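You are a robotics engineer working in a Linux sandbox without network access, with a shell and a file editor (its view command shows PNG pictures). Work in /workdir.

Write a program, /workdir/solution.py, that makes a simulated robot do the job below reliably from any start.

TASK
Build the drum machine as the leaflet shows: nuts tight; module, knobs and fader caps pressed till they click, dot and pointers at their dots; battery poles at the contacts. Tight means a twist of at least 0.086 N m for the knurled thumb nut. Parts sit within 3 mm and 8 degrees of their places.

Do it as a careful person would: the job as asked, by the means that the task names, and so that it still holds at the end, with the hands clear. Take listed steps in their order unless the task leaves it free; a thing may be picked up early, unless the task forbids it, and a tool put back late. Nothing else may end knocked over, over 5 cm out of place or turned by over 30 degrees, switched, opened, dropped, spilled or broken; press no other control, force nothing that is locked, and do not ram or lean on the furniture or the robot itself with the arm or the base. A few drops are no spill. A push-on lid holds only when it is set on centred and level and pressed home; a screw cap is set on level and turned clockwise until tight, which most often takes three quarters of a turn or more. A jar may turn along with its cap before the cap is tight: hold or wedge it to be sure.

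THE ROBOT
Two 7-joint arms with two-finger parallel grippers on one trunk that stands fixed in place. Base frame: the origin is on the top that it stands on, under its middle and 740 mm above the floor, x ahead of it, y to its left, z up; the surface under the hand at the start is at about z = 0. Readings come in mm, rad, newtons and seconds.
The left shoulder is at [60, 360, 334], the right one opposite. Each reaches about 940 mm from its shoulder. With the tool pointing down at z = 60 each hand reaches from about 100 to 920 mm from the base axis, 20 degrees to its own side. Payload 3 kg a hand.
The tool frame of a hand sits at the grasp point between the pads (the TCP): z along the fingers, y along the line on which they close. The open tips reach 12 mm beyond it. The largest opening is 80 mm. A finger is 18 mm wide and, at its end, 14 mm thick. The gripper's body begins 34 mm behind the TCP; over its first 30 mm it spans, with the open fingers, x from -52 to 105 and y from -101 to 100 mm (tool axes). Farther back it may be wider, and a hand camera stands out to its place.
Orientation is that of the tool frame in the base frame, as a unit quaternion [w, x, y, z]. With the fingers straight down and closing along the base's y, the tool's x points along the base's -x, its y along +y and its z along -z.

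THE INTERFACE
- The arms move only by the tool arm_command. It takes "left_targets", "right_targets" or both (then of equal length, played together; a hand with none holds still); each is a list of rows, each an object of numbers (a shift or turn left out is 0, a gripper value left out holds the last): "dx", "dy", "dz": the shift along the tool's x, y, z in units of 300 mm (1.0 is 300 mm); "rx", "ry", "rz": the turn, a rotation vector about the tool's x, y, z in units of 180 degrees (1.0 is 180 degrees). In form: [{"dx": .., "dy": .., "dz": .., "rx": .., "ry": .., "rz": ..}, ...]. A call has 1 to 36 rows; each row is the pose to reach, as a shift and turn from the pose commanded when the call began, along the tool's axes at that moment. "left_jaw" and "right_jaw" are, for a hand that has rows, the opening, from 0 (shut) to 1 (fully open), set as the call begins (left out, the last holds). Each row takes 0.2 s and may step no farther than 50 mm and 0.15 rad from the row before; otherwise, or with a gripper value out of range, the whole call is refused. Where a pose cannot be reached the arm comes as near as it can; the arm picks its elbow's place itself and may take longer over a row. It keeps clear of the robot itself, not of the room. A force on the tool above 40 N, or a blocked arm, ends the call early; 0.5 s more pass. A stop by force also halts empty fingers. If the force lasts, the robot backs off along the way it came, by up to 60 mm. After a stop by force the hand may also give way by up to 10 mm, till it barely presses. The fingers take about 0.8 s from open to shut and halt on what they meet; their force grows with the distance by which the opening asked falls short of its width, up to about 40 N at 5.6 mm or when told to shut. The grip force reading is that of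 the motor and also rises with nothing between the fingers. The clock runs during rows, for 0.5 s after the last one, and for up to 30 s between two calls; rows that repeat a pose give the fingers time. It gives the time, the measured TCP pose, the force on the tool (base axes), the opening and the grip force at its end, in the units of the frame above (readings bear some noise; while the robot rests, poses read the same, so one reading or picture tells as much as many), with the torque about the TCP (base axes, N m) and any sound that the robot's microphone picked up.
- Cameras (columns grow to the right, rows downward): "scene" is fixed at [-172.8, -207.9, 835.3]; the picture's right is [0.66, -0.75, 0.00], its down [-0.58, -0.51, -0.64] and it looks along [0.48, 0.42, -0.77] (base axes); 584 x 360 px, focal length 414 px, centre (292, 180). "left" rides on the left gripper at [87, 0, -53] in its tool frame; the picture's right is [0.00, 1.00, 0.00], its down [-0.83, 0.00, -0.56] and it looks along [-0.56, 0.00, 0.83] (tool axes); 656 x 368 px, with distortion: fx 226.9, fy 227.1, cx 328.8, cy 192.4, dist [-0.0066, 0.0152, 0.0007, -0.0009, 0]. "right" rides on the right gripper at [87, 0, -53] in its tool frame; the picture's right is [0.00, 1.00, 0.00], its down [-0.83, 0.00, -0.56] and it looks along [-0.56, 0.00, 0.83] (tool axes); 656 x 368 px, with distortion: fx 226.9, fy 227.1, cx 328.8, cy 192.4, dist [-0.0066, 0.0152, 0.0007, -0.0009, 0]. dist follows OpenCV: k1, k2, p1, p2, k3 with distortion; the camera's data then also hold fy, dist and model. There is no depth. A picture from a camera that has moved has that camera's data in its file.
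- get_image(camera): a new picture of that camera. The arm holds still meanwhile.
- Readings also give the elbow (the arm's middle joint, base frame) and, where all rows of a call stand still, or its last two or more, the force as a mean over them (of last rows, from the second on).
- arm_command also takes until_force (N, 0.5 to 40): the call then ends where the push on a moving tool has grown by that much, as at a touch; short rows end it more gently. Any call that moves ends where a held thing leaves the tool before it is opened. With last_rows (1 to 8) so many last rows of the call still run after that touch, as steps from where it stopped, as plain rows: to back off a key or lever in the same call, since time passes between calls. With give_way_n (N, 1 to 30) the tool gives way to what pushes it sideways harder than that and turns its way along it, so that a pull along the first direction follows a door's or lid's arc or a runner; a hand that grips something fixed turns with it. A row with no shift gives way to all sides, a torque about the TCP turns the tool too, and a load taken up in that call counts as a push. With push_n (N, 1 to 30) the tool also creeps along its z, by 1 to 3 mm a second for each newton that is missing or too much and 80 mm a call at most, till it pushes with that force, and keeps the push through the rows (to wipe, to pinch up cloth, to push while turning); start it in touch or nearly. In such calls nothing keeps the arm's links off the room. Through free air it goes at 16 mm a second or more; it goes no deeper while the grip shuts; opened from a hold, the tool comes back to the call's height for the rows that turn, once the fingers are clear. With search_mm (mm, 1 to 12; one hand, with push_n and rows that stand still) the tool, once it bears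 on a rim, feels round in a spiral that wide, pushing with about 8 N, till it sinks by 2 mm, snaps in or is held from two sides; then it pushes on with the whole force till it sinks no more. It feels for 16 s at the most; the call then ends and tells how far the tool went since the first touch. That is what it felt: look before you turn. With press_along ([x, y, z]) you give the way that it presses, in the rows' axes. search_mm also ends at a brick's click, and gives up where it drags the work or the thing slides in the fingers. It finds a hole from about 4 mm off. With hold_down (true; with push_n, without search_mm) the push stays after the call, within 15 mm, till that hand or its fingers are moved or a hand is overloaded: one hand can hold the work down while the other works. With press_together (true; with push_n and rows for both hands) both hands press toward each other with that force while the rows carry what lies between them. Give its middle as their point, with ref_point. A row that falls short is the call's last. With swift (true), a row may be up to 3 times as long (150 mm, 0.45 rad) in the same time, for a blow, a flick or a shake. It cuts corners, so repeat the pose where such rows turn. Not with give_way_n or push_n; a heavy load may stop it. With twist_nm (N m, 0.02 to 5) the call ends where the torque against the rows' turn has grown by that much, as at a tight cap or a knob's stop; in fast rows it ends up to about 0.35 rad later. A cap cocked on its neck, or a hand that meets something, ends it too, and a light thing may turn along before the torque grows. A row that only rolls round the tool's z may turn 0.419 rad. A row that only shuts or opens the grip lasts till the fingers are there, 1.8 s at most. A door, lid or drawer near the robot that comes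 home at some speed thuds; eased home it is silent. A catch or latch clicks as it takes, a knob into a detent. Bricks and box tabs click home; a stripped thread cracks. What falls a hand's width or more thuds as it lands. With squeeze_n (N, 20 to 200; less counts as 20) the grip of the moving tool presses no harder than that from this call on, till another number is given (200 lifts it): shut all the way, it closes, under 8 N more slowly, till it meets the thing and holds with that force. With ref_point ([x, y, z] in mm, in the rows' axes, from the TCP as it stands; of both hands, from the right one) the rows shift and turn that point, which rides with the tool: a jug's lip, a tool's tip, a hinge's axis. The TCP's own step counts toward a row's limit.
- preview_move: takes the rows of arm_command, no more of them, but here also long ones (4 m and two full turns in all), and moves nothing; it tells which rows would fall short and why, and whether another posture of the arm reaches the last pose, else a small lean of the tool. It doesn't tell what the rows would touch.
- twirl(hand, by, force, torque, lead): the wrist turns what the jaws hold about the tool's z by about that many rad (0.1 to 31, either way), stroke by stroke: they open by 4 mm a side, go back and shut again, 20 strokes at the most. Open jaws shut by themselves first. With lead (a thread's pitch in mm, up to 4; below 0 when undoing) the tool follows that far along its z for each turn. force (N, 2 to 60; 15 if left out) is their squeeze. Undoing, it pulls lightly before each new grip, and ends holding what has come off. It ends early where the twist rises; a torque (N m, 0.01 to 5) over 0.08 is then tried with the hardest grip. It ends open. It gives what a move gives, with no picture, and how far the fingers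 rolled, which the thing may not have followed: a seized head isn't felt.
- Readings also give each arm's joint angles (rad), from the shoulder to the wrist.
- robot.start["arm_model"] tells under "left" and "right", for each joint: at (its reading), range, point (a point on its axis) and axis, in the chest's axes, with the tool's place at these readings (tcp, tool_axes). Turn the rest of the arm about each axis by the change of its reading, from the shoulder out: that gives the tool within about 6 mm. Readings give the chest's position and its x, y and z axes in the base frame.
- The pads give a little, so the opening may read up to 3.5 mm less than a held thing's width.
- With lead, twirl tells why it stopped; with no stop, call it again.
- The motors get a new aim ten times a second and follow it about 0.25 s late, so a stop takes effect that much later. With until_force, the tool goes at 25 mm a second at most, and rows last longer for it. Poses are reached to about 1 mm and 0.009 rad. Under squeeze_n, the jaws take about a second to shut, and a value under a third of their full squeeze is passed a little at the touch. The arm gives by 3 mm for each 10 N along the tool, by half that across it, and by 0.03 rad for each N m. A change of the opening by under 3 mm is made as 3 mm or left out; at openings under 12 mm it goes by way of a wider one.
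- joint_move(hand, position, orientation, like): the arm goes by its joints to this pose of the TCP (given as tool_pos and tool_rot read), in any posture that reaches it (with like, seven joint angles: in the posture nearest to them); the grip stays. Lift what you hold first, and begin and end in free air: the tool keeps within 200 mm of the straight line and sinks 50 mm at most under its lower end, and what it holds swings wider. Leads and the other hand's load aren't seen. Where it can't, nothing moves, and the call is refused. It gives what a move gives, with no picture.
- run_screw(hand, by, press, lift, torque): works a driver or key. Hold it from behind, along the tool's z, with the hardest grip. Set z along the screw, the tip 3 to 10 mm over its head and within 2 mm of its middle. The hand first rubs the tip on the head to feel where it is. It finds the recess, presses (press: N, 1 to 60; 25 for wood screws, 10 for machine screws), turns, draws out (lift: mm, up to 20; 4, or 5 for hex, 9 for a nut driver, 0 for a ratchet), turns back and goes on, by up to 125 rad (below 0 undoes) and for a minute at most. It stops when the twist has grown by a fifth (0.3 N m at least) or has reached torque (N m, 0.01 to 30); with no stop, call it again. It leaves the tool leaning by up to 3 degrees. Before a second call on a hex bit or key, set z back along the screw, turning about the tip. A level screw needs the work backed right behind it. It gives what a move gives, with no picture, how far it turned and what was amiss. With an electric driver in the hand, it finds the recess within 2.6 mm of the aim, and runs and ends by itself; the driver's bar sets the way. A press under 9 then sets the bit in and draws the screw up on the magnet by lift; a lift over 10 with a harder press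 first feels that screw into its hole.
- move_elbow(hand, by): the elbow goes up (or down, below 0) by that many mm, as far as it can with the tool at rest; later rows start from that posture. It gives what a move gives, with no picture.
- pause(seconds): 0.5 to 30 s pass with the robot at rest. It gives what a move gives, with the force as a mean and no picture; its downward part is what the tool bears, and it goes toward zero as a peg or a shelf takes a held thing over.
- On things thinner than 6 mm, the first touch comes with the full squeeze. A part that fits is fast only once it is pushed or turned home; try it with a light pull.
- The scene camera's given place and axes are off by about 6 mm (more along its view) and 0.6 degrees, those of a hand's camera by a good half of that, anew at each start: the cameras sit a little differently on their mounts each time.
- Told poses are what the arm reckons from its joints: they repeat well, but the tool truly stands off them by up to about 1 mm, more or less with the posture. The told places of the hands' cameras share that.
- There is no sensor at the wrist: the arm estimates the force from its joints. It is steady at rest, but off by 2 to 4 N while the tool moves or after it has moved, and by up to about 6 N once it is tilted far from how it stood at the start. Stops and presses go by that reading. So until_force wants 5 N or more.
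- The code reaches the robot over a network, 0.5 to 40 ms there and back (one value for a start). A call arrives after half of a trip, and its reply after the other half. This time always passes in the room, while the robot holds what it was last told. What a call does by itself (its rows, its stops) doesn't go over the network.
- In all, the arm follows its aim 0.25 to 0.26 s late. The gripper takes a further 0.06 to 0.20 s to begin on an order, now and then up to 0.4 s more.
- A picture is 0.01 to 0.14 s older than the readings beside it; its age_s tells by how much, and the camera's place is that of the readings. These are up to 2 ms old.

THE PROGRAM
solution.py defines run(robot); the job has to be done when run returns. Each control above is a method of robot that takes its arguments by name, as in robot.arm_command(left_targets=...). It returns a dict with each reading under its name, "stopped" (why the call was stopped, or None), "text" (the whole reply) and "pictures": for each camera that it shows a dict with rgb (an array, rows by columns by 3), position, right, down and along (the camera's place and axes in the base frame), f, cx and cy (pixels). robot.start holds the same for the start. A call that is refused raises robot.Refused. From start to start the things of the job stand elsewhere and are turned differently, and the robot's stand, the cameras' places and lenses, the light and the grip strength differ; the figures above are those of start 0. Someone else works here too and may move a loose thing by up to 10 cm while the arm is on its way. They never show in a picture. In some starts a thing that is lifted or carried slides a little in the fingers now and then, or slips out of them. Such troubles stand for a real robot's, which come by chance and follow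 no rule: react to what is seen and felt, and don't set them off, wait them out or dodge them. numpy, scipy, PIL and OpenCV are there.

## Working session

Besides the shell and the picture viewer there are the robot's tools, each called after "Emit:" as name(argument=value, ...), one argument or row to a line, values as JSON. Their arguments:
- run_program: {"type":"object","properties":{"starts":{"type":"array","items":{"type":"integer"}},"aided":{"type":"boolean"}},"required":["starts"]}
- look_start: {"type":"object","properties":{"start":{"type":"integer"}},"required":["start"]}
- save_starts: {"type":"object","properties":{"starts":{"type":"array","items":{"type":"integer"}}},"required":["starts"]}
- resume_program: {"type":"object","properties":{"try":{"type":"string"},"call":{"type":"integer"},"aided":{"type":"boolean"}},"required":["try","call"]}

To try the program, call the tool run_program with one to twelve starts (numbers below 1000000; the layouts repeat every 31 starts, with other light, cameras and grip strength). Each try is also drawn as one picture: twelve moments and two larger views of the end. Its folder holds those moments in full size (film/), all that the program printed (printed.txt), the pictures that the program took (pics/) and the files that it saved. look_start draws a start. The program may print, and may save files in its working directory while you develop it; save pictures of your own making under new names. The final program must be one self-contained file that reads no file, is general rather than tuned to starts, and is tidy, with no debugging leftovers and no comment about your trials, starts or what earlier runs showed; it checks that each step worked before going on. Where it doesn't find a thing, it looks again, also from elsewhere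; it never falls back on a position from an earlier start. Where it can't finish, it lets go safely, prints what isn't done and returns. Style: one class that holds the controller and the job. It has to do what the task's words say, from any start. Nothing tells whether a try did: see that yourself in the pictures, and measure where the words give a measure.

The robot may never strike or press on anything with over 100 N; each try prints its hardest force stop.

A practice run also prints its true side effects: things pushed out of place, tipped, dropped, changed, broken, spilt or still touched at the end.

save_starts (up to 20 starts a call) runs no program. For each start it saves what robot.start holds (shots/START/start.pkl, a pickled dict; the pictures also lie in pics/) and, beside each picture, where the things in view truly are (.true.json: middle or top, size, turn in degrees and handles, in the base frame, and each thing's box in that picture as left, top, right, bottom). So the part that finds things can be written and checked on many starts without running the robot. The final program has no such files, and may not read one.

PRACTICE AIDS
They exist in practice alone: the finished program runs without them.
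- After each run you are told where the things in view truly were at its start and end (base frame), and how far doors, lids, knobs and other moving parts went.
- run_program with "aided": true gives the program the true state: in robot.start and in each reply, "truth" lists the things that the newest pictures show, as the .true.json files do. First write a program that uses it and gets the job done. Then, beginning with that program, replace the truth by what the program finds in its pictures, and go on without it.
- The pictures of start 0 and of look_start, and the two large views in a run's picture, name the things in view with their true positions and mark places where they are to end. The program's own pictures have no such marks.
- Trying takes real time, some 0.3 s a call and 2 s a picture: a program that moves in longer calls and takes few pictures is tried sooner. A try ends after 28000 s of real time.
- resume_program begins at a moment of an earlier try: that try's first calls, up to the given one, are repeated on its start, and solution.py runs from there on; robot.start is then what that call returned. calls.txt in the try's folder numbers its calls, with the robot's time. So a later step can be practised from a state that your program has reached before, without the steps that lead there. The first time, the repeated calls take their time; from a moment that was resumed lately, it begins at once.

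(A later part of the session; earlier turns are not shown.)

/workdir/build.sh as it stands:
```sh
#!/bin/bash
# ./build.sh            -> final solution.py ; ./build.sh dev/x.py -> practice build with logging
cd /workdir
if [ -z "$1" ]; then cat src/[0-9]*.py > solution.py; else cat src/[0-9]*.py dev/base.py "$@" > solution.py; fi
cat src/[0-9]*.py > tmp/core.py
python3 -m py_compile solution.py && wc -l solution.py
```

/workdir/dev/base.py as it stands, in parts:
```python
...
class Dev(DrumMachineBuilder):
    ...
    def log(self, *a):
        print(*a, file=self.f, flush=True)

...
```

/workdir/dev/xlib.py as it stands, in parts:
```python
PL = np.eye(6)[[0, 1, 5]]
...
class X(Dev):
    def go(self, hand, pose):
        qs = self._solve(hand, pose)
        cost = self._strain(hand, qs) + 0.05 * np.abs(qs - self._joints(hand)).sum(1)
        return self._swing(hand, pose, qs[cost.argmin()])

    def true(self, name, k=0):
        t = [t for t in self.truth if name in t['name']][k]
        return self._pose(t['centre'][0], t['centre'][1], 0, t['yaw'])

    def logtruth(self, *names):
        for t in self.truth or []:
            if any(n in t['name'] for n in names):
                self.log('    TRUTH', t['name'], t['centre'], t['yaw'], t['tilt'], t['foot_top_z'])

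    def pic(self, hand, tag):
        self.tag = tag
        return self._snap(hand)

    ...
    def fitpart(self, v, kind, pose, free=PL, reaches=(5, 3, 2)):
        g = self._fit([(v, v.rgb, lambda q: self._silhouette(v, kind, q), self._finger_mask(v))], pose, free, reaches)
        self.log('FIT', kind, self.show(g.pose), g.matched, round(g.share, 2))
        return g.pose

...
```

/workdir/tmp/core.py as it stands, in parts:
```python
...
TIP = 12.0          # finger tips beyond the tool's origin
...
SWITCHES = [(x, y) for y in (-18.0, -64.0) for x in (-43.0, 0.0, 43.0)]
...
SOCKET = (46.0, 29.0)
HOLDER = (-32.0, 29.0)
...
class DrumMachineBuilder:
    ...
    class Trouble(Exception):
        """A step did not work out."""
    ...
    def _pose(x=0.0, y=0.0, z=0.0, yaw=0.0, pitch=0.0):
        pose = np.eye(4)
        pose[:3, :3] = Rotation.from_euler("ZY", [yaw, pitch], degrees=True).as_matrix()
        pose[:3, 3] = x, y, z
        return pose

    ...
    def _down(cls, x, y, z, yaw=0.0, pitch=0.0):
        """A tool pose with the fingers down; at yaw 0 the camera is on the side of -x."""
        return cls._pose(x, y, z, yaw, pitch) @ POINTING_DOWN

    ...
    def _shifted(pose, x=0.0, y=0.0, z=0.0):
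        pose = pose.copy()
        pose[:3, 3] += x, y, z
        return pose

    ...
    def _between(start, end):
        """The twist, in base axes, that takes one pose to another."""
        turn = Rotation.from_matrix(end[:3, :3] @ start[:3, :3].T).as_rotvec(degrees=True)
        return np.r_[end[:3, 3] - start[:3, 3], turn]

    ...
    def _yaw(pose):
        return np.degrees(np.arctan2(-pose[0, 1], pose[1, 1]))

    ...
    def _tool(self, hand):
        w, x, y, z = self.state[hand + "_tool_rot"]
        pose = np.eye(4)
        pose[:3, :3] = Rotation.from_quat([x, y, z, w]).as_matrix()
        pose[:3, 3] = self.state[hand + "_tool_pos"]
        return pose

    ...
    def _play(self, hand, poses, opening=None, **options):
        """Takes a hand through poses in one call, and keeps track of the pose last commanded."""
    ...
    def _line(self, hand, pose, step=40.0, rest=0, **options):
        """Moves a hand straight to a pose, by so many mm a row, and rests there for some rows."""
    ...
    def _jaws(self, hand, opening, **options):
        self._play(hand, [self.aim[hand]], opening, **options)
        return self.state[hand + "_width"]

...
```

View /workdir/tmp/a.png

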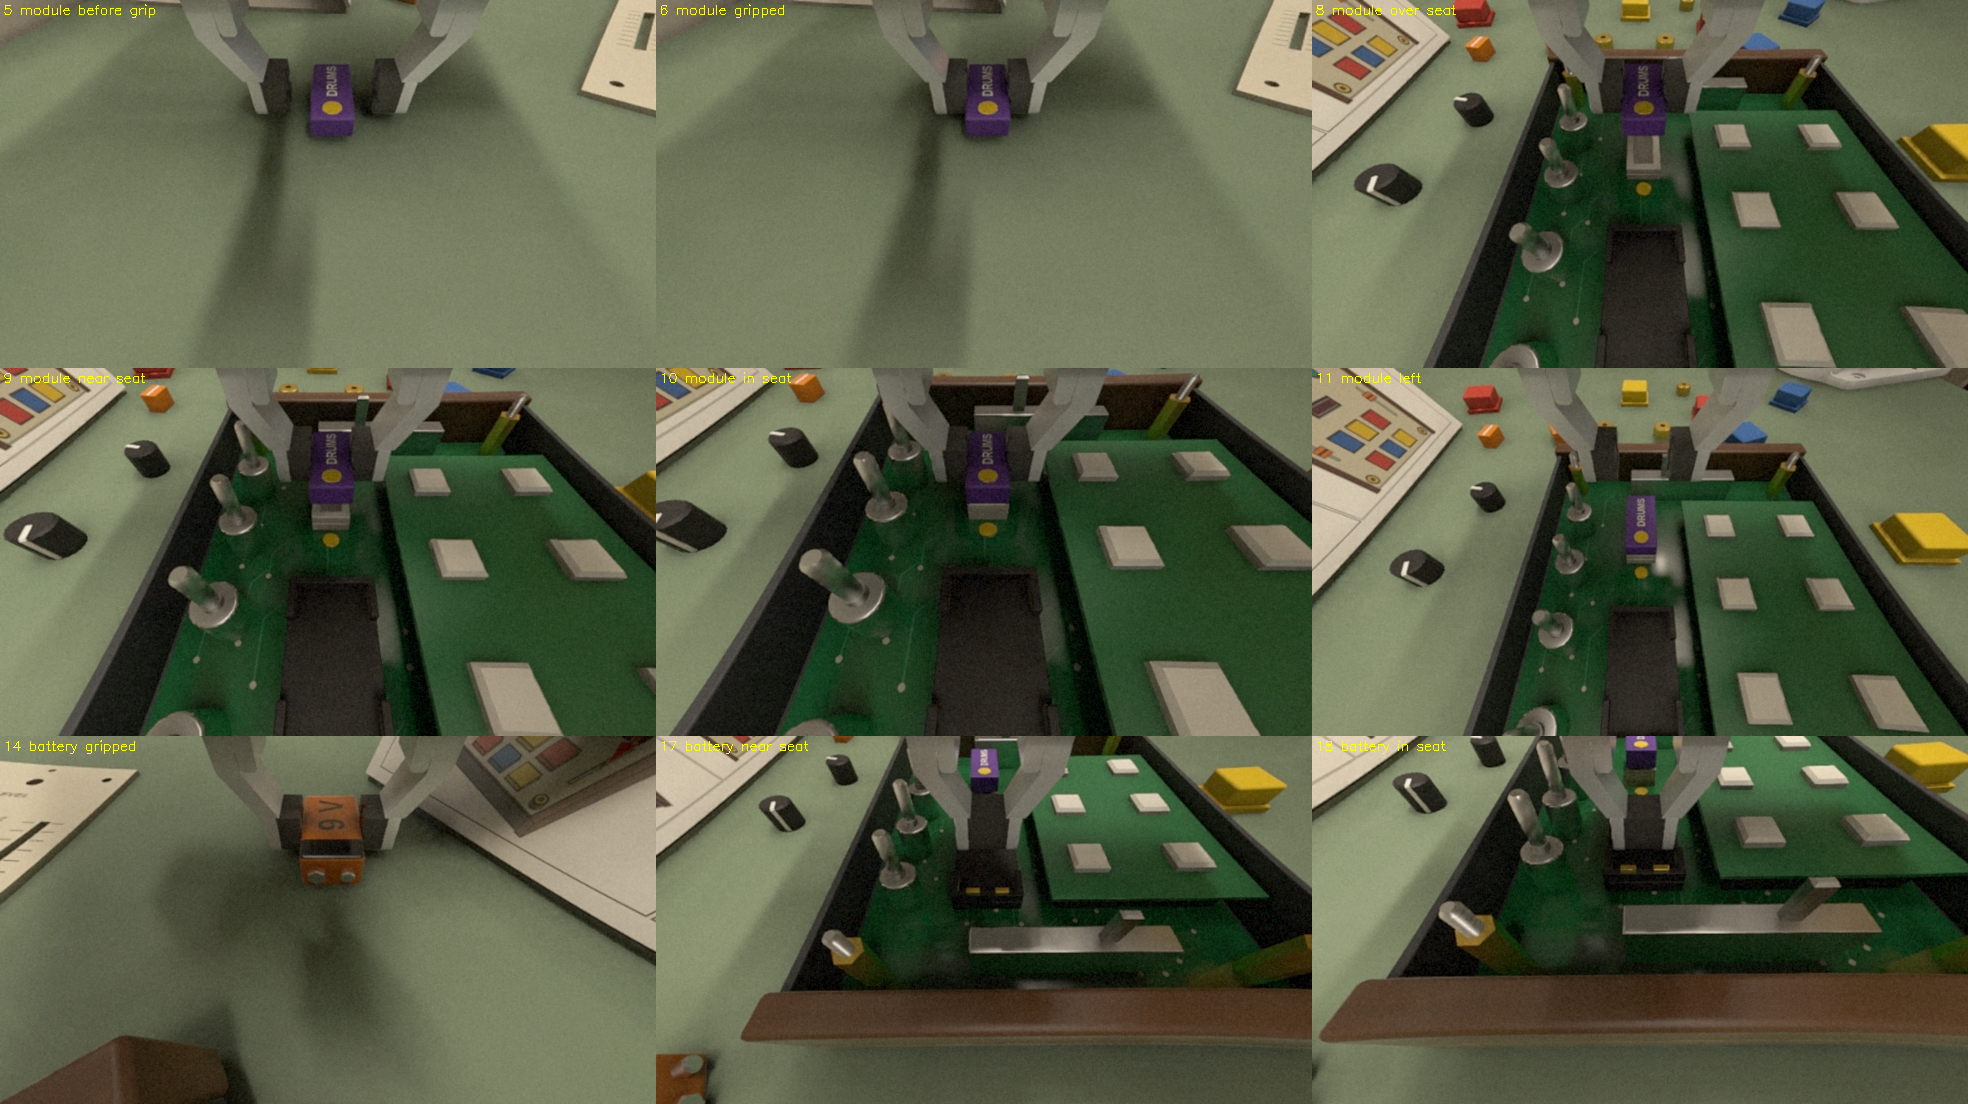

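```bash
cd /workdir; cat >> dev/xlib.py <<'EOF'

    def known5(self):
        self.mount['left'] = np.array([2.05, 0.95, -4.55, -0.13, -0.03, 0.05]); self.case = self._pose(310.0, 31.5, 0, -90.35)

    def grab(self, h, kind, p, width, tip, gyaw=0, free=PL, squeeze=None):
        p0 = p
        self.go(h, p @ self._down(0, 0, 120, gyaw))
        self._line(h, p @ self._down(0, 0, 55, gyaw), opening=min(80, width + 20))
        p = self.fitpart(self.pic(h, kind + ' hover'), kind, p, free)
        self._line(h, p @ self._down(0, 0, TIP + tip, gyaw))
        self.pic(h, kind + ' before grip')
        self._jaws(h, 0, **({'squeeze_n': squeeze} if squeeze else {}))
        v = self.pic(h, kind + ' gripped')
        held = np.linalg.inv(self._tool(h)) @ p; held[1, 3] = 0
        self._line(h, self._shifted(self.aim[h], z=80))
        if self.state[h + '_width'] < 2: raise self.Trouble('lost')
        self.pic(h, kind + ' lifted')
        return held

    def bring(self, h, kind, held, tgt, z):
        r = self.go(h, self._shifted(tgt @ np.linalg.inv(held), z=60))
        if r['stopped']: raise self.Trouble('lost')
        self._line(h, self._shifted(tgt @ np.linalg.inv(held), z=z + 10))
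        self.pic(h, kind + ' over seat')
        self._line(h, self._shifted(tgt @ np.linalg.inv(held), z=z))
        self.log('  err', self._between(tgt, self._tool(h) @ held))

    def steps(self, h, held, tgt, n, dz=2, fmax=12):
        for k in range(n):
            r = self._line(h, self._shifted(self.aim[h], z=-dz), rest=2)
            self.log('  err', self._between(tgt, self._tool(h) @ held))
            if r['stopped'] or r[h + '_force'][2] > fmax: break
EOF
cat > dev/e2.py <<'EOF'


class E(X):
    def main(self):
        h = 'left'; self.known5()
        self.log(list(self.robot.start))
        self._line(h, self.case @ self._down(*SOCKET, 33 + 12 + 5), opening=0)
        for f in (15, 22, 28):
            self._play(h, [self.aim[h]] * 10, push_n=f)
        self.pic(h, 'pressed'); self.logtruth('module')
        self._line(h, self._shifted(self.aim[h], z=70))
        p = self._pose(477, 198, 0, 57); kind = 'battery'
        for k in range(2):
            try:
                held = self.grab(h, kind, p, 26, 10)
                tgt = self.case @ self._pose(*HOLDER, 14.5)
                self.bring(h, kind, held, tgt, 13)
                break
            except self.Trouble:
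                self.pic(h, 'lost'); self.pic('scene', 'lost'); p = self.true('battery')
        self.steps(h, held, tgt, 7)
        self.pic(h, kind + ' in seat'); self.logtruth(kind, 'case')
        self._line(h, self._shifted(self.aim[h], z=3))
        self._jaws(h, 29)
        self._line(h, self._shifted(self.aim[h], z=30))
        self.pic(h, kind + ' left'); self.logtruth(kind, 'case')
        self._line(h, self.case @ self._down(*HOLDER, 33 + 12 + 5), opening=0)
        self._play(h, [self.aim[h]] * 10, push_n=20)
        self._line(h, self._shifted(self.aim[h], z=30), opening=60)
        self.pic(h, kind + ' pressed'); self.logtruth(kind, 'case')
        self._line(h, self._shifted(self.aim[h], z=50))


JOB = E
EOF
./build.sh dev/xlib.py dev/e2.py
```

```text
611 solution.py
```

Emit:
resume_program(
  try="010_start5",
  call=37,
  aided=true,
)

```text
start 5: the program ran to its end; ended at 84 s after 48 calls; force stops 0; side effects: none; picture: runs/011_start5/film.png
truly, at the start (base frame, mm): drum machine case middle [310.0, 31.0, 26.0], turned -90.0 degrees; square battery middle [477.0, 198.0, 9.0], turned 57.0 degrees; red drum pad middle [259.0, -200.0, 9.0], turned -8.0 degrees; blue drum pad middle [153.0, -231.0, 9.0], turned 45.0 degrees; yellow drum pad middle [148.0, -18.0, 9.0], turned 89.0 degrees; blue drum pad middle [235.0, -140.0, 9.0], turned 112.0 degrees; yellow drum pad middle [344.0, -243.0, 9.0], turned -2.0 degrees; red drum pad middle [527.0, -225.0, 9.0], turned 11.0 degrees; face plate middle [275.0, 324.0, 9.0], turned -35.0 degrees; sound module middle [539.0, 363.0, 8.0], turned -86.0 degrees; knurled thumb nut middle [315.0, -161.0, 6.0], turned 88.0 degrees; knurled thumb nut middle [536.0, -362.0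, 6.0], turned 61.0 degrees; knurled thumb nut middle [281.0, -261.0, 6.0], turned 92.0 degrees; knurled thumb nut middle [375.0, -163.0, 6.0], turned 127.0 degrees; black pointer knob middle [481.0, 4.0, 9.0], turned 19.0 degrees; teal pointer knob middle [451.0, -274.0, 9.0], turned 102.0 degrees
truly, at the end (base frame, mm): drum machine case middle [310.0, 31.0, 26.0], turned -90.0 degrees; square battery middle [340.0, 63.0, 27.0], turned -90.0 degrees; red drum pad middle [259.0, -200.0, 9.0], turned -8.0 degrees; blue drum pad middle [153.0, -231.0, 9.0], turned 45.0 degrees; yellow drum pad middle [148.0, -18.0, 9.0], turned 89.0 degrees; blue drum pad middle [235.0, -140.0, 9.0], turned 112.0 degrees; yellow drum pad middle [344.0, -243.0, 9.0], turned -2.0 degrees; red drum pad middle [527.0, -225.0, 9.0], turned 11.0 degrees; face plate middle [275.0, 324.0, 9.0], turned -35.0 degrees; sound module middle [339.0, -15.0, 25.0], turned -90.0 degrees; knurled thumb nut middle [315.0, -161.0, 6.0], turned 88.0 degrees; knurled thumb nut middle [536.0, -362.0, 6.0], turned 61.0 degrees; knurled thumb nut middle [281.0, -261.0, 6.0], turned 92.0 degrees; knurled thumb nut middle [375.0, -163.0, 6.0], turned 127.0 degrees; black pointer knob middle [481.0, 4.0, 9.0], turned 19.0 degrees; teal pointer knob middle [451.0, -274.0, 9.0], turned 102.0 degrees
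```

```bash
cd /workdir; cat > lg.sh <<'EOF'
#!/bin/bash
# last (or given) run's log without joints/torques
d=$(ls -d /workdir/runs/${1:-}*_* | tail -1); echo $d
sed -E "s/ q\[[^]]*\]//; s/'(left|right)_targets': /n/; s/'(left|right)_jaw'/jaw/; s/arm_c //; s/ r[0-9]+\.[0-9]//; s/; the commanded pose is now the measured one//g" $d/log.txt
EOF
chmod +x lg.sh; ./lg.sh
```

```text
/workdir/runs/011_start5
['stopped', 'text', 'clock', 'left_tool_pos', 'left_tool_rot', 'left_force', 'left_torque', 'left_width', 'left_grip_force', 'left_joint angles', 'left_elbow', 'right_tool_pos', 'right_tool_rot', 'right_force', 'right_torque', 'right_width', 'right_grip_force', 'right_joint angles', 'right_elbow', "left joints allow a turn about the tool's z of", 'chest position', 'chest axes', 'truth', 'pictures', 'arm_model']
  #1 l {n2, jaw: 0.0} -> [338.9 -14.9  50. ] y-90.2 t0.3 F[0.4, 0.0, 0.7] T[-0.19, 0.18, 0.2] w0.0 g24.5 t40  
  #2 l {'push_n': 15, n10} -> [338.9 -15.2  45.3] y-90.2 t0.2 F[-3.2, 4.5, 15.9] T[-0.23, -0.05, 0.11] w0.0 g24.4 t42  
  #3 l {'push_n': 22, n10} -> [338.8 -15.   44.5] y-90.3 t0.2 F[-4.5, 6.5, 22.8] T[-0.07, 0.15, 0.07] w0.0 g23.6 t45  heard: snap
  #4 l {'push_n': 28, n10} -> [339.2 -15.1  44.5] y-90.3 t0.2 F[-4.7, 7.3, 27.7] T[-0.03, 0.17, 0.05] w0.0 g23.2 t47  
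  #5 pic 0 left pressed
    TRUTH sound module [339.0, -15.0, 25.0] -90.0 0 [17.0, 32.0]
  #6 l {n2} -> [338.1 -14.7 104.5] y-90.2 t0.3 F[-0.2, -0.7, 0.2] T[-0.1, -0.02, -0.08] w0.0 g23.9 t48  
  #7 joint l {} -> [476.6 198.4 120.4] y56.9 t0.4 F[0.5, -0.8, 0.5] T[-0.05, -0.08, -0.04] w0.0 g23.5 t52  
  #8 l {n2, jaw: 46.0} -> [477.  198.   55.2] y56.9 t0.1 F[-0.2, 0.1, 1.3] T[-0.15, 0.02, 0.1] w46.5 g0.0 t53  
  #9 pic 1 left battery hover
FIT battery [477.79 199.25   0.  ] y56.9 t0.0 90 0.87
  #10 l {n1} -> [478.2 198.9  21.9] y56.9 t0.2 F[-0.2, -0.2, 0.7] T[-0.13, -0.03, 0.11] w46.5 g0.1 t53  
  #11 pic 2 left battery before grip
  #12 l {n1, jaw: 0.0} -> [478.  199.   21.9] y56.9 t0.1 F[-0.1, -0.3, 1.3] T[-0.11, 0.01, 0.06] w25.3 g31.9 t55  
  #13 pic 3 left battery gripped
  #14 l {n2} -> [477.1 199.1 101.8] y56.8 t0.1 F[0.8, 0.8, 0.2] T[-0.09, 0.09, -0.03] w25.3 g32.2 t56  
  #15 pic 4 left battery lifted
  #16 joint l {} -> [444.2 153.1 100.8] y15.1 t0.3 F[-0.4, 0.0, 0.9] T[-0.28, 0.04, 0.08] w0.0 g25.4 t58 STOP stopped (left hand): the held thing left the tool stopped (left hand): the held thing left the tool
  #17 pic 5 left lost
  #18 pic 6 scene lost
  #19 joint l {} -> [449.1 164.1 120.3] y25.0 t0.2 F[-0.1, -1.0, 0.0] T[-0.12, 0.05, -0.01] w0.0 g24.5 t59  
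  #20 l {n2, jaw: 46.0} -> [448.9 164.   55.4] y25.0 t0.2 F[-0.6, -0.4, 1.6] T[-0.15, -0.13, 0.28] w46.2 g0.1 t60  
  #21 pic 7 left battery hover
FIT battery [449.41 165.58   0.  ] y24.1 t0.0 82 0.79
  #22 l {n1} -> [448.9 165.3  22.7] y24.4 t0.2 F[-0.3, 0.3, 1.9] T[-0.25, -0.08, 0.22] w46.2 g0.0 t61  
  #23 pic 8 left battery before grip
  #24 l {n1, jaw: 0.0} -> [448.7 165.9  22.4] y24.4 t0.2 F[0.5, -0.1, 1.7] T[-0.19, 0.07, 0.22] w25.3 g32.2 t62  
  #25 pic 9 left battery gripped
  #26 l {n2} -> [449.3 165.8 101.9] y24.4 t0.2 F[0.7, 0.1, -0.3] T[-0.28, 0.02, 0.11] w25.3 g31.6 t63  
  #27 pic 10 left battery lifted
  #28 joint l {} -> [339.8  63.6  96.8] y-89.7 t0.3 F[0.8, 0.0, 1.0] T[-0.23, 0.13, 0.04] w25.3 g32.0 t66  
  #29 l {n1} -> [339.   64.2  60.3] y-90.2 t0.3 F[0.1, 0.2, 0.9] T[-0.14, -0.16, 0.18] w25.3 g32.2 t67  
  #30 pic 11 left battery over seat
  #31 l {n1} -> [339.3  63.8  49.4] y-90.2 t0.3 F[0.2, 0.2, 1.2] T[-0.27, 0.06, 0.05] w25.3 g31.5 t67  
  err [ 0.01 -0.03 12.5   0.03  0.02 -0.07]
  #32 l {n3} -> [339.3  63.9  47.9] y-90.2 t0.3 F[0.3, -0.6, 1.4] T[-0.17, -0.12, 0.19] w25.3 g31.9 t68  
  err [ 0.01  0.07 11.    0.03  0.02 -0.07]
  #33 l {n3} -> [339.6  63.6  47. ] y-90.2 t0.3 F[0.1, -2.7, 2.8] T[-0.25, -0.11, 0.22] w25.3 g31.8 t70  
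  err [ 0.31 -0.23 10.1   0.03  0.02 -0.07]
  #34 l {n3} -> [339.1  63.1  43.8] y-90.2 t0.2 F[1.5, -3.8, 0.7] T[-0.36, 0.18, 0.07] w25.3 g32.1 t71  
  err [-0.16 -0.76  6.9  -0.05 -0.06 -0.07]
  #35 l {n3} -> [339.   62.8  42.1] y-90.2 t0.2 F[-0.2, -3.8, 1.3] T[-0.23, 0.17, 0.08] w25.3 g32.3 t72  
  err [-0.26 -1.06  5.2  -0.05 -0.06 -0.07]
  #36 l {n3} -> [338.9  63.1  40.4] y-90.2 t0.2 F[-0.6, -4.5, 2.3] T[-0.23, -0.09, 0.16] w25.3 g31.9 t73  
  err [-0.36 -0.76  3.5  -0.05 -0.06 -0.07]
  #37 l {n3} -> [339.   63.1  40.3] y-90.2 t0.2 F[-1.1, -3.5, 7.1] T[-0.18, -0.07, 0.15] w25.3 g32.3 t74  
  err [-0.26 -0.76  3.4  -0.05 -0.06 -0.07]
  #38 l {n3} -> [339.1  63.   40.3] y-90.2 t0.2 F[-2.2, -1.9, 12.9] T[-0.18, -0.04, 0.16] w25.3 g31.6 t75  
  err [-0.16 -0.86  3.4  -0.05 -0.06 -0.07]
  #39 pic 12 left battery in seat
    TRUTH drum machine case [310.0, 31.0, 26.0] -90.0 0 [0.0, 52.0]
    TRUTH square battery [339.0, 63.0, 26.0] -90.0 0 [18.0, 35.0]
  #40 l {n1} -> [339.1  63.1  40.3] y-90.2 t0.2 F[-0.5, -3.8, 4.5] T[-0.25, -0.09, 0.17] w25.3 g32.2 t76  
  #41 l {n1, jaw: 29.0} -> [339.1  63.   40.3] y-90.2 t0.2 F[-0.5, -0.2, 1.8] T[-0.2, -0.15, 0.08] w29.2 g0.1 t78  
  #42 l {n1} -> [339.1  64.2  68.9] y-90.2 t0.2 F[-0.2, 0.0, 0.5] T[-0.24, -0.05, -0.04] w29.2 g0.1 t78  
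  #43 pic 13 left battery left
    TRUTH drum machine case [310.0, 31.0, 26.0] -90.0 0 [0.0, 52.0]
    TRUTH square battery [339.0, 63.0, 27.0] -90.0 0 [18.0, 35.0]
  #44 l {n1, jaw: 0.0} -> [338.6  63.4  49.6] y-90.2 t0.2 F[-0.1, -0.2, 1.3] T[-0.36, -0.04, 0.1] w0.0 g23.5 t80  
  #45 l {'push_n': 20, n10} -> [339.3  62.8  47.2] y-90.2 t0.1 F[-5.3, 1.2, 18.5] T[-0.06, -0.1, 0.06] w0.0 g23.6 t82  
  #46 l {n1, jaw: 60.0} -> [338.9  63.7  70.8] y-90.1 t0.0 F[0.7, 0.7, 0.6] T[-0.22, 0.04, 0.06] w59.8 g0.1 t83  
  #47 pic 14 left battery pressed
    TRUTH drum machine case [310.0, 31.0, 26.0] -90.0 0 [0.0, 52.0]
    TRUTH square battery [340.0, 63.0, 27.0] -90.0 0 [18.0, 35.0]
  #48 l {n2} -> [339.   63.7 120.6] y-90.2 t0.1 F[-0.5, -0.8, 1.2] T[-0.07, -0.14, -0.06] w59.8 g0.1 t84  
real time 66 cpu 1 calls 48
```

```bash
cd /workdir; tail -2 runs/011_start5/calls.txt
cat > dev/e3.py <<'EOF'


class E(X):
    def main(self):
        h = 'left'; self.known5()
        pads = [('blue', 235, -140, 112), ('yellow', 148, -18, 89), ('red', 259, -200, -8), ('red', 527, -225, 11), ('blue', 153, -231, 45), ('yellow', 344, -243, -2)]
        errs = [(0, 0, 0), (1.5, 0, 0), (0, 2.5, 4), (0, 0, 0), (0, 0, 0), (0, 0, 0)]
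        kind = 'pad'
        for (name, x, y, yaw), seat, err in zip(pads, SWITCHES, errs):
            p = self._pose(x, y, 0, (yaw + 135) % 90 - 135)
            tgt = self.case @ self._pose(*seat, 31)
            for k in range(2):
                try:
                    held = self.grab(h, kind, p, 30, 10)
                    self.bring(h, kind, held, tgt @ self._pose(err[0], err[1], 0, err[2]), 8)
                    break
                except self.Trouble:
                    self.pic(h, 'lost'); self.pic('scene', 'lost'); self.logtruth('pad'); return
            if seat[1] > -30:
                self.steps(h, held, tgt, 6, fmax=6)
            else:
                self._play(h, [self.aim[h]] * 6, push_n=5); self.log('  err', self._between(tgt, self._tool(h) @ held))
            self.pic(h, kind + ' in seat')
            self._jaws(h, self.state[h + '_width'] + 3.2)
            self._line(h, self._shifted(self.aim[h], z=15))
            self._line(h, self._shifted(self.aim[h], z=20), opening=60)
            v = self.pic(h, kind + ' left'); self.logtruth(name + ' drum')
            q = self.fitpart(v, kind, tgt); self.log('  final', self._between(tgt, q))
            self._line(h, self._shifted(self.aim[h], z=50))
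        for yaw in (0, -90, -180):
            self.go(h, self.case @ self._down(0, -40, 110, yaw + 90)); self.pic(h, 'pads')


JOB = E
EOF
./build.sh dev/xlib.py dev/e3.py
```

```text
84 83.5 s get_image
85 84.4 s arm_command
611 solution.py
```

Emit:
resume_program(
  try="011_start5",
  call=85,
  aided=true,
)

```text
start 5: the program ran to its end; ended at 116 s after 37 calls; force stops 0; side effects: none; picture: runs/012_start5/film.png
truly, at the start (base frame, mm): drum machine case middle [310.0, 31.0, 26.0], turned -90.0 degrees; square battery middle [477.0, 198.0, 9.0], turned 57.0 degrees; red drum pad middle [259.0, -200.0, 9.0], turned -8.0 degrees; blue drum pad middle [153.0, -231.0, 9.0], turned 45.0 degrees; yellow drum pad middle [148.0, -18.0, 9.0], turned 89.0 degrees; blue drum pad middle [235.0, -140.0, 9.0], turned 112.0 degrees; yellow drum pad middle [344.0, -243.0, 9.0], turned -2.0 degrees; red drum pad middle [527.0, -225.0, 9.0], turned 11.0 degrees; face plate middle [275.0, 324.0, 9.0], turned -35.0 degrees; sound module middle [539.0, 363.0, 8.0], turned -86.0 degrees; knurled thumb nut middle [315.0, -161.0, 6.0], turned 88.0 degrees; knurled thumb nut middle [536.0, -362.0, 6.0], turned 61.0 degrees; knurled thumb nut middle [281.0, -261.0, 6.0], turned 92.0 degrees; knurled thumb nut middle [375.0, -163.0, 6.0], turned 127.0 degrees; black pointer knob middle [481.0, 4.0, 9.0], turned 19.0 degrees; teal pointer knob middle [451.0, -274.0, 9.0], turned 102.0 degrees
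truly, at the end (base frame, mm): drum machine case middle [310.0, 31.0, 26.0], turned -90.0 degrees; square battery middle [340.0, 63.0, 27.0], turned -90.0 degrees; red drum pad middle [259.0, -200.0, 9.0], turned -8.0 degrees; blue drum pad middle [153.0, -231.0, 9.0], turned 45.0 degrees; yellow drum pad middle [167.0, -15.0, 9.0], turned 89.0 degrees; blue drum pad middle [293.0, 74.0, 37.0], turned 90.0 degrees; yellow drum pad middle [344.0, -243.0, 9.0], turned -2.0 degrees; red drum pad middle [527.0, -225.0, 9.0], turned 11.0 degrees; face plate middle [275.0, 324.0, 9.0], turned -35.0 degrees; sound module middle [339.0, -15.0, 25.0], turned -90.0 degrees; knurled thumb nut middle [315.0, -161.0, 6.0], turned 88.0 degrees; knurled thumb nut middle [536.0, -362.0, 6.0], turned 61.0 degrees; knurled thumb nut middle [281.0, -261.0, 6.0], turned 92.0 degrees; knurled thumb nut middle [375.0, -163.0, 6.0], turned 127.0 degrees; black pointer knob middle [481.0, 4.0, 9.0], turned 19.0 degrees; teal pointer knob middle [451.0, -274.0, 9.0], turned 102.0 degrees
```

```bash
cd /workdir; ./lg.sh | sed -E 's/ T\[[^]]*\]//' | grep -v "pic "
```

```text
/workdir/runs/012_start5
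  #1 joint l {} -> [ 234.8 -140.6  120.2] y-67.8 t0.2 F[1.0, 0.3, 0.5] w60.3 g0.1 t90  
  #2 l {n2, jaw: 50.0} -> [ 235.1 -140.3   55.3] y-67.8 t0.2 F[-0.4, -1.1, 1.7] w50.4 g0.0 t91  
FIT pad [ 234.9  -139.39    0.  ] y-67.4 t0.0 62 0.95
  #4 l {n1} -> [ 235.2 -139.2   21.5] y-67.4 t0.2 F[0.4, 0.8, 0.7] w50.4 g0.1 t92  
  #6 l {n1, jaw: 0.0} -> [ 234.9 -139.2   22. ] y-67.4 t0.2 F[1.6, -1.3, 1.0] w28.1 g32.1 t94  
  #8 l {n2} -> [ 235.2 -139.4  102.4] y-67.4 t0.2 F[0.4, 0.8, 0.5] w28.1 g32.1 t95  
  #10 joint l {} -> [292.3  75.  112.8] y-90.1 t0.1 F[0.6, -1.3, 0.2] w28.1 g32.0 t96  
  #11 l {n2} -> [292.1  75.   71. ] y-90.1 t0.1 F[-0.5, -0.6, 2.3] w28.1 g32.1 t97  
  #13 l {n1} -> [292.4  74.8  61.5] y-90.1 t0.1 F[-0.4, -0.8, 0.6] w28.1 g32.4 t98  
  err [0.17 0.06 8.5  0.11 0.05 0.27]
  #14 l {n3} -> [292.4  74.8  58.7] y-90.1 t0.1 F[-0.2, 0.4, 1.9] w28.1 g31.7 t99  
  err [0.17 0.06 5.7  0.11 0.05 0.27]
  #15 l {n3} -> [292.2  74.7  57.1] y-90.1 t0.1 F[-0.4, 0.3, 2.4] w28.1 g31.9 t100  
  err [-0.03 -0.04  4.1   0.11  0.05  0.27]
  #16 l {n3} -> [292.1  74.9  55.1] y-90.1 t0.1 F[0.1, 0.5, 2.2] w28.1 g31.7 t102  
  err [-0.13  0.22  2.1   0.27  0.05  0.27]
  #17 l {n3} -> [292.4  75.   53. ] y-90.1 t0.1 F[-0.7, -0.6, 1.7] w28.1 g31.5 t103  
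  err [ 0.17  0.32 -0.    0.27  0.05  0.27]
  #18 l {n3} -> [292.5  74.6  50.9] y-90.1 t0.1 F[-0.3, 0.0, 1.3] w28.1 g31.8 t104  
  err [ 0.27 -0.14 -2.1   0.11  0.05  0.27]
  #19 l {n3} -> [292.5  74.7  50. ] y-90.1 t0.1 F[-0.5, 1.8, 2.7] w28.1 g32.0 t105  
  err [ 0.27 -0.04 -3.    0.11  0.05  0.27]
  #21 l {n1, jaw: 31.3} -> [292.5  74.6  48.8] y-90.1 t0.1 F[0.2, 0.3, 1.9] w31.1 g0.0 t106  
  #22 l {n1} -> [292.4  75.   64.1] y-90.1 t0.3 F[0.8, -0.6, 0.8] w31.1 g0.1 t107  
  #23 l {n1, jaw: 60.0} -> [292.1  75.   83.5] y-90.1 t0.1 F[0.2, 0.3, 1.1] w60.0 g0.1 t108  
    TRUTH blue drum pad [153.0, -231.0, 9.0] 45.0 0 [0.0, 18.0]
    TRUTH blue drum pad [293.0, 74.0, 37.0] 90.0 0 [28.0, 46.0]
FIT pad [292.64  73.98  31.  ] y-89.0 t0.0 52 0.69
  final [ 0.38 -0.62  0.    0.    0.    1.37]
  #25 l {n2} -> [292.   74.6 134.1] y-90.1 t0.3 F[0.6, -0.9, 0.4] w60.0 g0.0 t109  
  #26 joint l {} -> [147.8 -18.3 120.2] y-90.9 t0.2 F[1.2, -0.4, 1.0] w60.0 g0.1 t110  
  #27 l {n2, jaw: 50.0} -> [147.9 -17.9  55.2] y-90.9 t0.4 F[0.5, 0.3, 2.3] w49.9 g0.0 t112  
FIT pad [146.85 -18.45   0.  ] y-91.0 t0.0 55 0.83
  #29 l {n1} -> [147.4 -17.9  21.8] y-90.9 t0.3 F[-0.7, 0.2, 1.4] w49.9 g0.1 t112  
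  #31 l {n1, jaw: 0.0} -> [147.2 -17.8  21.6] y-90.9 t0.3 F[-0.5, -0.3, 1.9] w28.1 g31.3 t113  
  #33 l {n2} -> [147.1 -17.8 101.6] y-90.9 t0.3 F[0.4, -0.2, 0.6] w28.1 g32.1 t114  
  #35 joint l {} -> [195.3  -9.2 105.4] y-91.0 t0.3 F[-0.2, 0.1, 1.2] w0.0 g23.6 t116 STOP stopped (left hand): the held thing left the tool stopped (left hand): the held thing left the tool
    TRUTH red drum pad [259.0, -200.0, 9.0] -8.0 0 [0.0, 18.0]
    TRUTH blue drum pad [153.0, -231.0, 9.0] 45.0 0 [0.0, 18.0]
    TRUTH yellow drum pad [167.0, -15.0, 9.0] 89.0 0 [0.0, 18.0]
    TRUTH blue drum pad [293.0, 74.0, 37.0] 90.0 0 [28.0, 46.0]
    TRUTH yellow drum pad [344.0, -243.0, 9.0] -2.0 0 [0.0, 18.0]
    TRUTH red drum pad [527.0, -225.0, 9.0] 11.0 0 [0.0, 18.0]
real time 47 cpu 1 calls 37
```

```bash
cd /workdir
cat >> dev/xlib.py <<'EOF'

    def fetch(self, h, kind, name, p, width, tip, tgt, z, gyaw=0, free=PL, sym=360, **k):
        for _ in range(3):
            try:
                held = self.grab(h, kind, p, width, tip, gyaw, free, **k)
                self.bring(h, kind, held, tgt, z)
                return held
            except self.Trouble:
                self._line(h, self._shifted(self.aim[h], z=60), opening=80)
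                self.pic(h, 'lost')
                ts = [t for t in self.truth if name in t['name']]
                t = min(ts, key=lambda t: np.hypot(*(np.array(t['centre'][:2]) - self._tool(h)[:2, 3])))
                self.log('LOST', t)
                y0 = self._yaw(p)
                p = self._pose(*t['centre'][:2], 0, y0 if sym == 0 else y0 + (t['yaw'] - y0 + sym / 2) % sym - sym / 2)
EOF
cat > dev/e3.py <<'EOF'


class E(X):
    def main(self):
        h = 'left'; self.known5()
        pads = [('yellow', 167, -15, 89), ('red', 259, -200, -8), ('red', 527, -225, 11), ('blue', 153, -231, 45), ('yellow', 344, -243, -2)]
        errs = [(1.5, 0, 0), (0, 2.5, 4), (0, 0, 0), (0, 0, 0), (0, 0, 0)]
        kind = 'pad'
        for (name, x, y, yaw), seat, err in zip(pads, SWITCHES[1:], errs):
            p = self._pose(x, y, 0, (yaw + 135) % 90 - 135)
            tgt = self.case @ self._pose(*seat, 28)
            held = self.fetch(h, kind, name + ' drum', p, 30, 10, tgt @ self._pose(err[0], err[1], 0, err[2]), 8, sym=90)
            if seat[1] > -30:
                self.steps(h, held, tgt, 6, fmax=6)
            else:
                self._play(h, [self.aim[h]] * 6, push_n=5); self.log('  err', self._between(tgt, self._tool(h) @ held))
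            self.pic(h, kind + ' in seat')
            self._jaws(h, self.state[h + '_width'] + 3.2)
            self._line(h, self._shifted(self.aim[h], z=15))
            self._line(h, self._shifted(self.aim[h], z=20), opening=60)
            v = self.pic(h, kind + ' left')
            q = self.fitpart(v, kind, tgt); self.log('  final', self._between(tgt, q))
            self._line(h, self._shifted(self.aim[h], z=50))
        for yaw in (0, -90, -180):
            self.go(h, self.case @ self._down(0, -40, 110, yaw + 90)); self.pic(h, 'pads')
        self.logtruth('pad')


JOB = E
EOF
./build.sh dev/xlib.py dev/e3.py; tail -3 runs/012_start5/calls.txt
```

```text
621 solution.py
120 115.5 s joint_move
121 115.5 s get_image
122 115.5 s get_image
```

Emit:
resume_program(
  try="012_start5",
  call=120,
  aided=true,
)

```text
start 5: the program ran to its end; ended at 187 s after 89 calls; force stops 4, the hardest at 40 N; side effects: none; picture: runs/013_start5/film.png
truly, at the start (base frame, mm): drum machine case middle [310.0, 31.0, 26.0], turned -90.0 degrees; square battery middle [477.0, 198.0, 9.0], turned 57.0 degrees; red drum pad middle [259.0, -200.0, 9.0], turned -8.0 degrees; blue drum pad middle [153.0, -231.0, 9.0], turned 45.0 degrees; yellow drum pad middle [148.0, -18.0, 9.0], turned 89.0 degrees; blue drum pad middle [235.0, -140.0, 9.0], turned 112.0 degrees; yellow drum pad middle [344.0, -243.0, 9.0], turned -2.0 degrees; red drum pad middle [527.0, -225.0, 9.0], turned 11.0 degrees; face plate middle [275.0, 324.0, 9.0], turned -35.0 degrees; sound module middle [539.0, 363.0, 8.0], turned -86.0 degrees; knurled thumb nut middle [315.0, -161.0, 6.0], turned 88.0 degrees; knurled thumb nut middle [536.0, -362.0, 6.0], turned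 61.0 degrees; knurled thumb nut middle [281.0, -261.0, 6.0], turned 92.0 degrees; knurled thumb nut middle [375.0, -163.0, 6.0], turned 127.0 degrees; black pointer knob middle [481.0, 4.0, 9.0], turned 19.0 degrees; teal pointer knob middle [451.0, -274.0, 9.0], turned 102.0 degrees
truly, at the end (base frame, mm): drum machine case middle [310.0, 31.0, 26.0], turned -90.0 degrees; square battery middle [340.0, 63.0, 27.0], turned -90.0 degrees; red drum pad middle [292.0, -12.0, 37.0], turned 0.0 degrees; blue drum pad middle [153.0, -231.0, 9.0], turned 45.0 degrees; yellow drum pad middle [292.0, 31.0, 37.0], turned 90.0 degrees; blue drum pad middle [293.0, 73.0, 37.0], turned 90.0 degrees; yellow drum pad middle [344.0, -243.0, 9.0], turned -2.0 degrees; red drum pad middle [247.0, 74.0, 37.0], turned 0.0 degrees; face plate middle [275.0, 324.0, 9.0], turned -35.0 degrees; sound module middle [339.0, -16.0, 25.0], turned -90.0 degrees; knurled thumb nut middle [315.0, -161.0, 6.0], turned 88.0 degrees; knurled thumb nut middle [536.0, -362.0, 6.0], turned 61.0 degrees; knurled thumb nut middle [281.0, -261.0, 6.0], turned 92.0 degrees; knurled thumb nut middle [375.0, -163.0, 6.0], turned 127.0 degrees; teal pointer knob middle [451.0, -274.0, 9.0], turned 102.0 degrees; black pointer knob middle [461.0, -60.0, 9.0], turned -101.0 degrees
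Traceback (most recent call last):
  File "solution.py", line 493, in run
    job.main()
    ~~~~~~~~^^
  File "solution.py", line 608, in main
    self._play(h, [self.aim[h]] * 6, push_n=5); self.log('  err', self._between(tgt, self._tool(h) @ held))
                                                                                     ~~~~~~~~~~~~~~^~~~~~
ValueError: matmul: Input operand 1 does not have enough dimensions (has 0, gufunc core with signature (n?,k),(k,m?)->(n?,m?) requires 1)
```

```bash
cd /workdir; ./lg.sh | sed -E 's/ T\[[^]]*\]//' | grep -v "pic " | grep -E -B1 "err|final|LOST|TRUTH|STOP|jaw: 31|Trace|Error" | grep -v '^--' | cut -c1-170
```

```text
  #13 l {n1} -> [292.1  30.6  58.8] y-90.6 t0.2 F[0.2, -0.1, 1.9] w27.8 g32.5 t124  
  err [ 0.17  0.1   8.2  -0.   -0.16 -0.2 ]
  #14 l {n3} -> [292.   30.7  56.7] y-90.6 t0.2 F[0.8, -0.6, 1.3] w27.8 g31.9 t125  
  err [ 0.06 -1.3   6.1  -0.   -0.16 -0.2 ]
  #15 l {n3} -> [292.1  30.6  54.7] y-90.6 t0.2 F[1.1, -0.7, 0.8] w27.8 g32.4 t126  
  err [ 0.16 -1.4   4.1  -0.   -0.16 -0.2 ]
  #16 l {n3} -> [292.2  30.8  53.4] y-90.6 t0.2 F[0.9, 0.4, 3.9] w27.8 g32.4 t127  
  err [ 0.26 -1.2   2.8  -0.   -0.16 -0.2 ]
  #17 l {n3} -> [292.4  31.1  52.9] y-90.6 t0.3 F[0.5, 3.5, 7.6] w27.8 g32.6 t128  
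  err [ 0.43 -0.81  2.3   0.24 -0.08 -0.2 ]
  #19 l {n1, jaw: 31.0} -> [292.4  31.2  53. ] y-90.6 t0.3 F[1.3, -0.7, 1.1] w30.8 g0.1 t130  
FIT pad [292.47  31.84  28.  ] y-91.0 t0.0 56 0.9
  final [ 0.47  0.23  0.    0.    0.   -0.65]
  #36 l {n1} -> [293.9 -11.4  57.6] y-86.2 t0.3 F[0.0, 0.4, 1.4] w28.1 g32.3 t142  
  err [-0.43 -0.07  7.6   0.1   0.09  0.11]
  #37 l {n3} -> [294.1 -11.5  56.2] y-86.2 t0.3 F[0.5, -0.4, 2.7] w28.1 g32.5 t144  
  err [ 2.27 -0.18  6.2   0.1   0.08  4.11]
  #38 l {n3} -> [293.8 -11.3  54. ] y-86.2 t0.3 F[1.0, -0.6, 1.9] w28.1 g32.2 t145  
  err [1.97 0.02 4.   0.1  0.08 4.11]
  #39 l {n3} -> [293.9 -11.4  53.9] y-86.2 t0.3 F[0.3, 1.1, 7.5] w28.1 g32.4 t146  
  err [ 2.04 -0.12  3.9   0.02  0.16  4.11]
  #41 l {n1, jaw: 31.3} -> [292.9 -11.6  54. ] y-86.3 t0.3 F[-1.5, -0.3, 1.8] w31.5 g0.9 t148  
FIT pad [292.09 -11.43  28.  ] y-90.4 t0.0 58 0.92
  final [ 0.36 -0.04  0.    0.    0.   -0.09]
  #58 l {n1} -> [246.6  75.4  57.9] y-90.0 t0.3 F[1.5, -0.5, 1.4] w27.6 g31.7 t163  
  err [ 0.24  0.54  8.3  -0.02 -0.01  0.1 ]
  #59 l {'push_n': 5, n6} -> [246.5  75.2  54.6] y-90.2 t0.3 F[-0.2, -1.7, 1.4] w27.6 g31.8 t165  
  err [ 0.14  0.34  5.   -0.02 -0.01 -0.06]
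FIT pad [246.48  75.03  28.  ] y-90.6 t0.0 62 1.0
  final [ 0.22  0.14  0.    0.    0.   -0.27]
  #66 l {n2, jaw: 80.0} -> [245.9  75.3 199.4] y-90.0 t0.2 F[0.6, -1.1, 0.1] w79.8 g0.1 t170  
LOST {'name': 'blue drum pad', 'centre': [293.0, 74.0, 37.0], 'size': [34.0, 34.0, 18.0], 'yaw': 90.0, 'tilt': 0, 'foot_top_z': [28.0, 46.0]}
  #68 joint l {} -> [293.3  73.5 119.8] y179.9 t0.2 F[0.0, 0.0, 0.5] w79.8 g0.0 t173  
  #69 l {n2, jaw: 50.0} -> [293.4  74.1  58.3] y179.9 t0.3 F[0.6, 0.3, 3.1] w49.7 g0.1 t174 STOP stopped in row 2 (left hand): the force on the tool passed its limit at 4
FIT pad [294.5   72.02   0.  ] y-173.3 t0.0 20 0.23
  #71 l {n1} -> [293.3  73.7  58.1] y-179.7 t0.2 F[0.3, 2.4, 5.0] w49.2 g0.0 t175 STOP stopped in row 1 (left hand): the force on the tool passed its limit at 40 N (the r
  #76 l {n2, jaw: 80.0} -> [292.8  73.1 197.4] y-179.7 t0.2 F[0.5, 1.1, 0.6] w73.8 g2.4 t178  stops so far: 2, the hardest at 40 N
LOST {'name': 'blue drum pad', 'centre': [293.0, 74.0, 37.0], 'size': [34.0, 34.0, 18.0], 'yaw': 90.0, 'tilt': 0, 'foot_top_z': [28.0, 46.0]}
  #78 joint l {} -> [292.6  74.1 119.8] y179.9 t0.1 F[-0.9, -0.3, 1.5] w79.8 g0.1 t179  stops so far: 2, the hardest at 40 N
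  #79 l {n2, jaw: 50.0} -> [293.1  73.3  58.1] y179.9 t0.0 F[0.7, 0.3, 2.9] w49.9 g0.1 t181 STOP stopped in row 2 (left hand): the force on the tool passed its limit at 4
FIT pad [291.32  71.57   0.  ] y-177.3 t0.0 18 0.21
  #81 l {n1} -> [293.   72.4  57.9] y179.9 t0.5 F[-0.4, -0.7, 2.8] w49.9 g0.0 t182 STOP stopped in row 1 (left hand): the force on the tool passed its limit at 40 N (the 
  #86 l {n2, jaw: 80.0} -> [292.1  71.5 197.6] y179.8 t0.6 F[-0.6, 0.4, 0.7] w76.6 g2.6 t185  stops so far: 4, the hardest at 40 N
LOST {'name': 'blue drum pad', 'centre': [293.0, 73.0, 37.0], 'size': [34.0, 34.0, 18.0], 'yaw': 90.0, 'tilt': 0, 'foot_top_z': [28.0, 46.0]}
  #88 l {'push_n': 5, n6} -> [293.2  72.1 192. ] y179.8 t0.5 F[0.1, -1.2, 1.1] w79.8 g0.1 t186  stops so far: 4, the hardest at 40 N
Traceback (most recent call last):
  File "solution.py", line 608, in main
    self._play(h, [self.aim[h]] * 6, push_n=5); self.log('  err', self._between(tgt, self._tool(h) @ held))
                                                                                     ~~~~~~~~~~~~~~^~~~~~
ValueError: matmul: Input operand 1 does not have enough dimensions (has 0, gufunc core with signature (n?,k),(k,m?)->(n?,m?) requires 1)
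```

```bash
cd /workdir; ./lg.sh | grep -B2 -A1 REFUS | cut -c1-420; grep -n "" runs/013_start5/calls.txt | sed -n 180,188p
```

```text
  final [ 0.22  0.14  0.    0.    0.   -0.27]
  #65 l {n2} -> [246.2  75.6 139.2] y-90.2 t0.3 F[0.3, 0.1, 0.6] T[-0.01, 0.03, 0.12] w59.8 g0.0 t169  
   REFUSED joint_move {} joint_move was refused: it found no way there; nothing moved
  #66 l {n2, jaw: 80.0} -> [245.9  75.3 199.4] y-90.0 t0.2 F[0.6, -1.1, 0.1] T[-0.05, 0.06, 0.09] w79.8 g0.1 t170  
180:180 164.6 s get_image
181:181 165.9 s arm_command
182:182 166.6 s arm_command
183:183 167.8 s arm_command
184:184 167.9 s get_image
185:185 168.8 s arm_command
186:186 169.9 s arm_command
187:187 169.9 s get_image
188:188 172.9 s joint_move
```

```bash
cd /workdir
cat > dev/e4.py <<'EOF'


class E(X):
    def main(self):
        h = 'left'; self.known5()
        self._line(h, self._shifted(self.aim[h], z=40))
        kind = 'pad'
        for (name, x, y, yaw), seat in [(('yellow', 344, -243, -92), SWITCHES[5]), (('blue', 153, -231, -45), SWITCHES[4])]:
            p = self._pose(x, y, 0, yaw)
            tgt = self.case @ self._pose(*seat, 28)
            if name == 'blue':
                self.go(h, self._down(280, -180, 120, -90))
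                for yaw in (-45, -135, -225):
                  for z in (120, 22):
                    for xx, yy in ((153, -231), (170, -210)):
                        tw = self._between(self.aim[h], self._down(xx, yy, z, yaw)).reshape(2, 3) @ self.aim[h][:3, :3] / [[300.], [180.]]
                        r = self.robot.preview_move(left_targets=[dict(zip(("dx", "dy", "dz", "rx", "ry", "rz"), tw.ravel().tolist()))])
                        self.log('PREVIEW', xx, yy, yaw, z, {k: v for k, v in r.items() if k != 'truth'})
            try:
                held = self.grab(h, kind, p, 30, 11)
                self.bring(h, kind, held, tgt, 5)
            except self.Trouble:
                continue
            self._jaws(h, self.state[h + '_width'] + 3.2)
            self._line(h, self._shifted(self.aim[h], z=15))
            self._line(h, self._shifted(self.aim[h], z=20), opening=60)
            v = self.pic(h, kind + ' left')
            q = self.fitpart(v, kind, tgt); self.log('  final', self._between(tgt, q))
            self._line(h, self._shifted(self.aim[h], z=50))
        for yaw in (0, -90, -180):
            self.go(h, self.case @ self._down(0, -40, 110, yaw + 90)); self.pic(h, 'pads')
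        self.logtruth('pad')


JOB = E
EOF
./build.sh dev/xlib.py dev/e4.py
```

```text
627 solution.py
```

Emit:
resume_program(
  try="013_start5",
  call=185,
  aided=true,
)

```text
start 5: the program ran to its end; ended at 195 s after 39 calls; force stops 0; side effects: none; picture: runs/014_start5/film.png
truly, at the start (base frame, mm): drum machine case middle [310.0, 31.0, 26.0], turned -90.0 degrees; square battery middle [477.0, 198.0, 9.0], turned 57.0 degrees; red drum pad middle [259.0, -200.0, 9.0], turned -8.0 degrees; blue drum pad middle [153.0, -231.0, 9.0], turned 45.0 degrees; yellow drum pad middle [148.0, -18.0, 9.0], turned 89.0 degrees; blue drum pad middle [235.0, -140.0, 9.0], turned 112.0 degrees; yellow drum pad middle [344.0, -243.0, 9.0], turned -2.0 degrees; red drum pad middle [527.0, -225.0, 9.0], turned 11.0 degrees; face plate middle [275.0, 324.0, 9.0], turned -35.0 degrees; sound module middle [539.0, 363.0, 8.0], turned -86.0 degrees; knurled thumb nut middle [315.0, -161.0, 6.0], turned 88.0 degrees; knurled thumb nut middle [536.0, -362.0, 6.0], turned 61.0 degrees; knurled thumb nut middle [281.0, -261.0, 6.0], turned 92.0 degrees; knurled thumb nut middle [375.0, -163.0, 6.0], turned 127.0 degrees; black pointer knob middle [481.0, 4.0, 9.0], turned 19.0 degrees; teal pointer knob middle [451.0, -274.0, 9.0], turned 102.0 degrees
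truly, at the end (base frame, mm): drum machine case middle [311.0, 31.0, 26.0], turned -90.0 degrees; square battery middle [340.0, 63.0, 27.0], turned -90.0 degrees; red drum pad middle [293.0, -12.0, 37.0], turned 0.0 degrees; blue drum pad middle [153.0, -231.0, 9.0], turned 45.0 degrees; yellow drum pad middle [293.0, 31.0, 37.0], turned 90.0 degrees; blue drum pad middle [293.0, 74.0, 37.0], turned 90.0 degrees; yellow drum pad middle [246.0, -12.0, 37.0], turned 0.0 degrees; red drum pad middle [247.0, 75.0, 37.0], turned 0.0 degrees; face plate middle [275.0, 324.0, 9.0], turned -35.0 degrees; sound module middle [339.0, -15.0, 25.0], turned -90.0 degrees; knurled thumb nut middle [315.0, -161.0, 6.0], turned 88.0 degrees; knurled thumb nut middle [536.0, -362.0, 6.0], turned 61.0 degrees; knurled thumb nut middle [281.0, -261.0, 6.0], turned 92.0 degrees; knurled thumb nut middle [375.0, -163.0, 6.0], turned 127.0 degrees; teal pointer knob middle [451.0, -274.0, 9.0], turned 102.0 degrees; black pointer knob middle [461.0, -60.0, 9.0], turned -101.0 degrees
```

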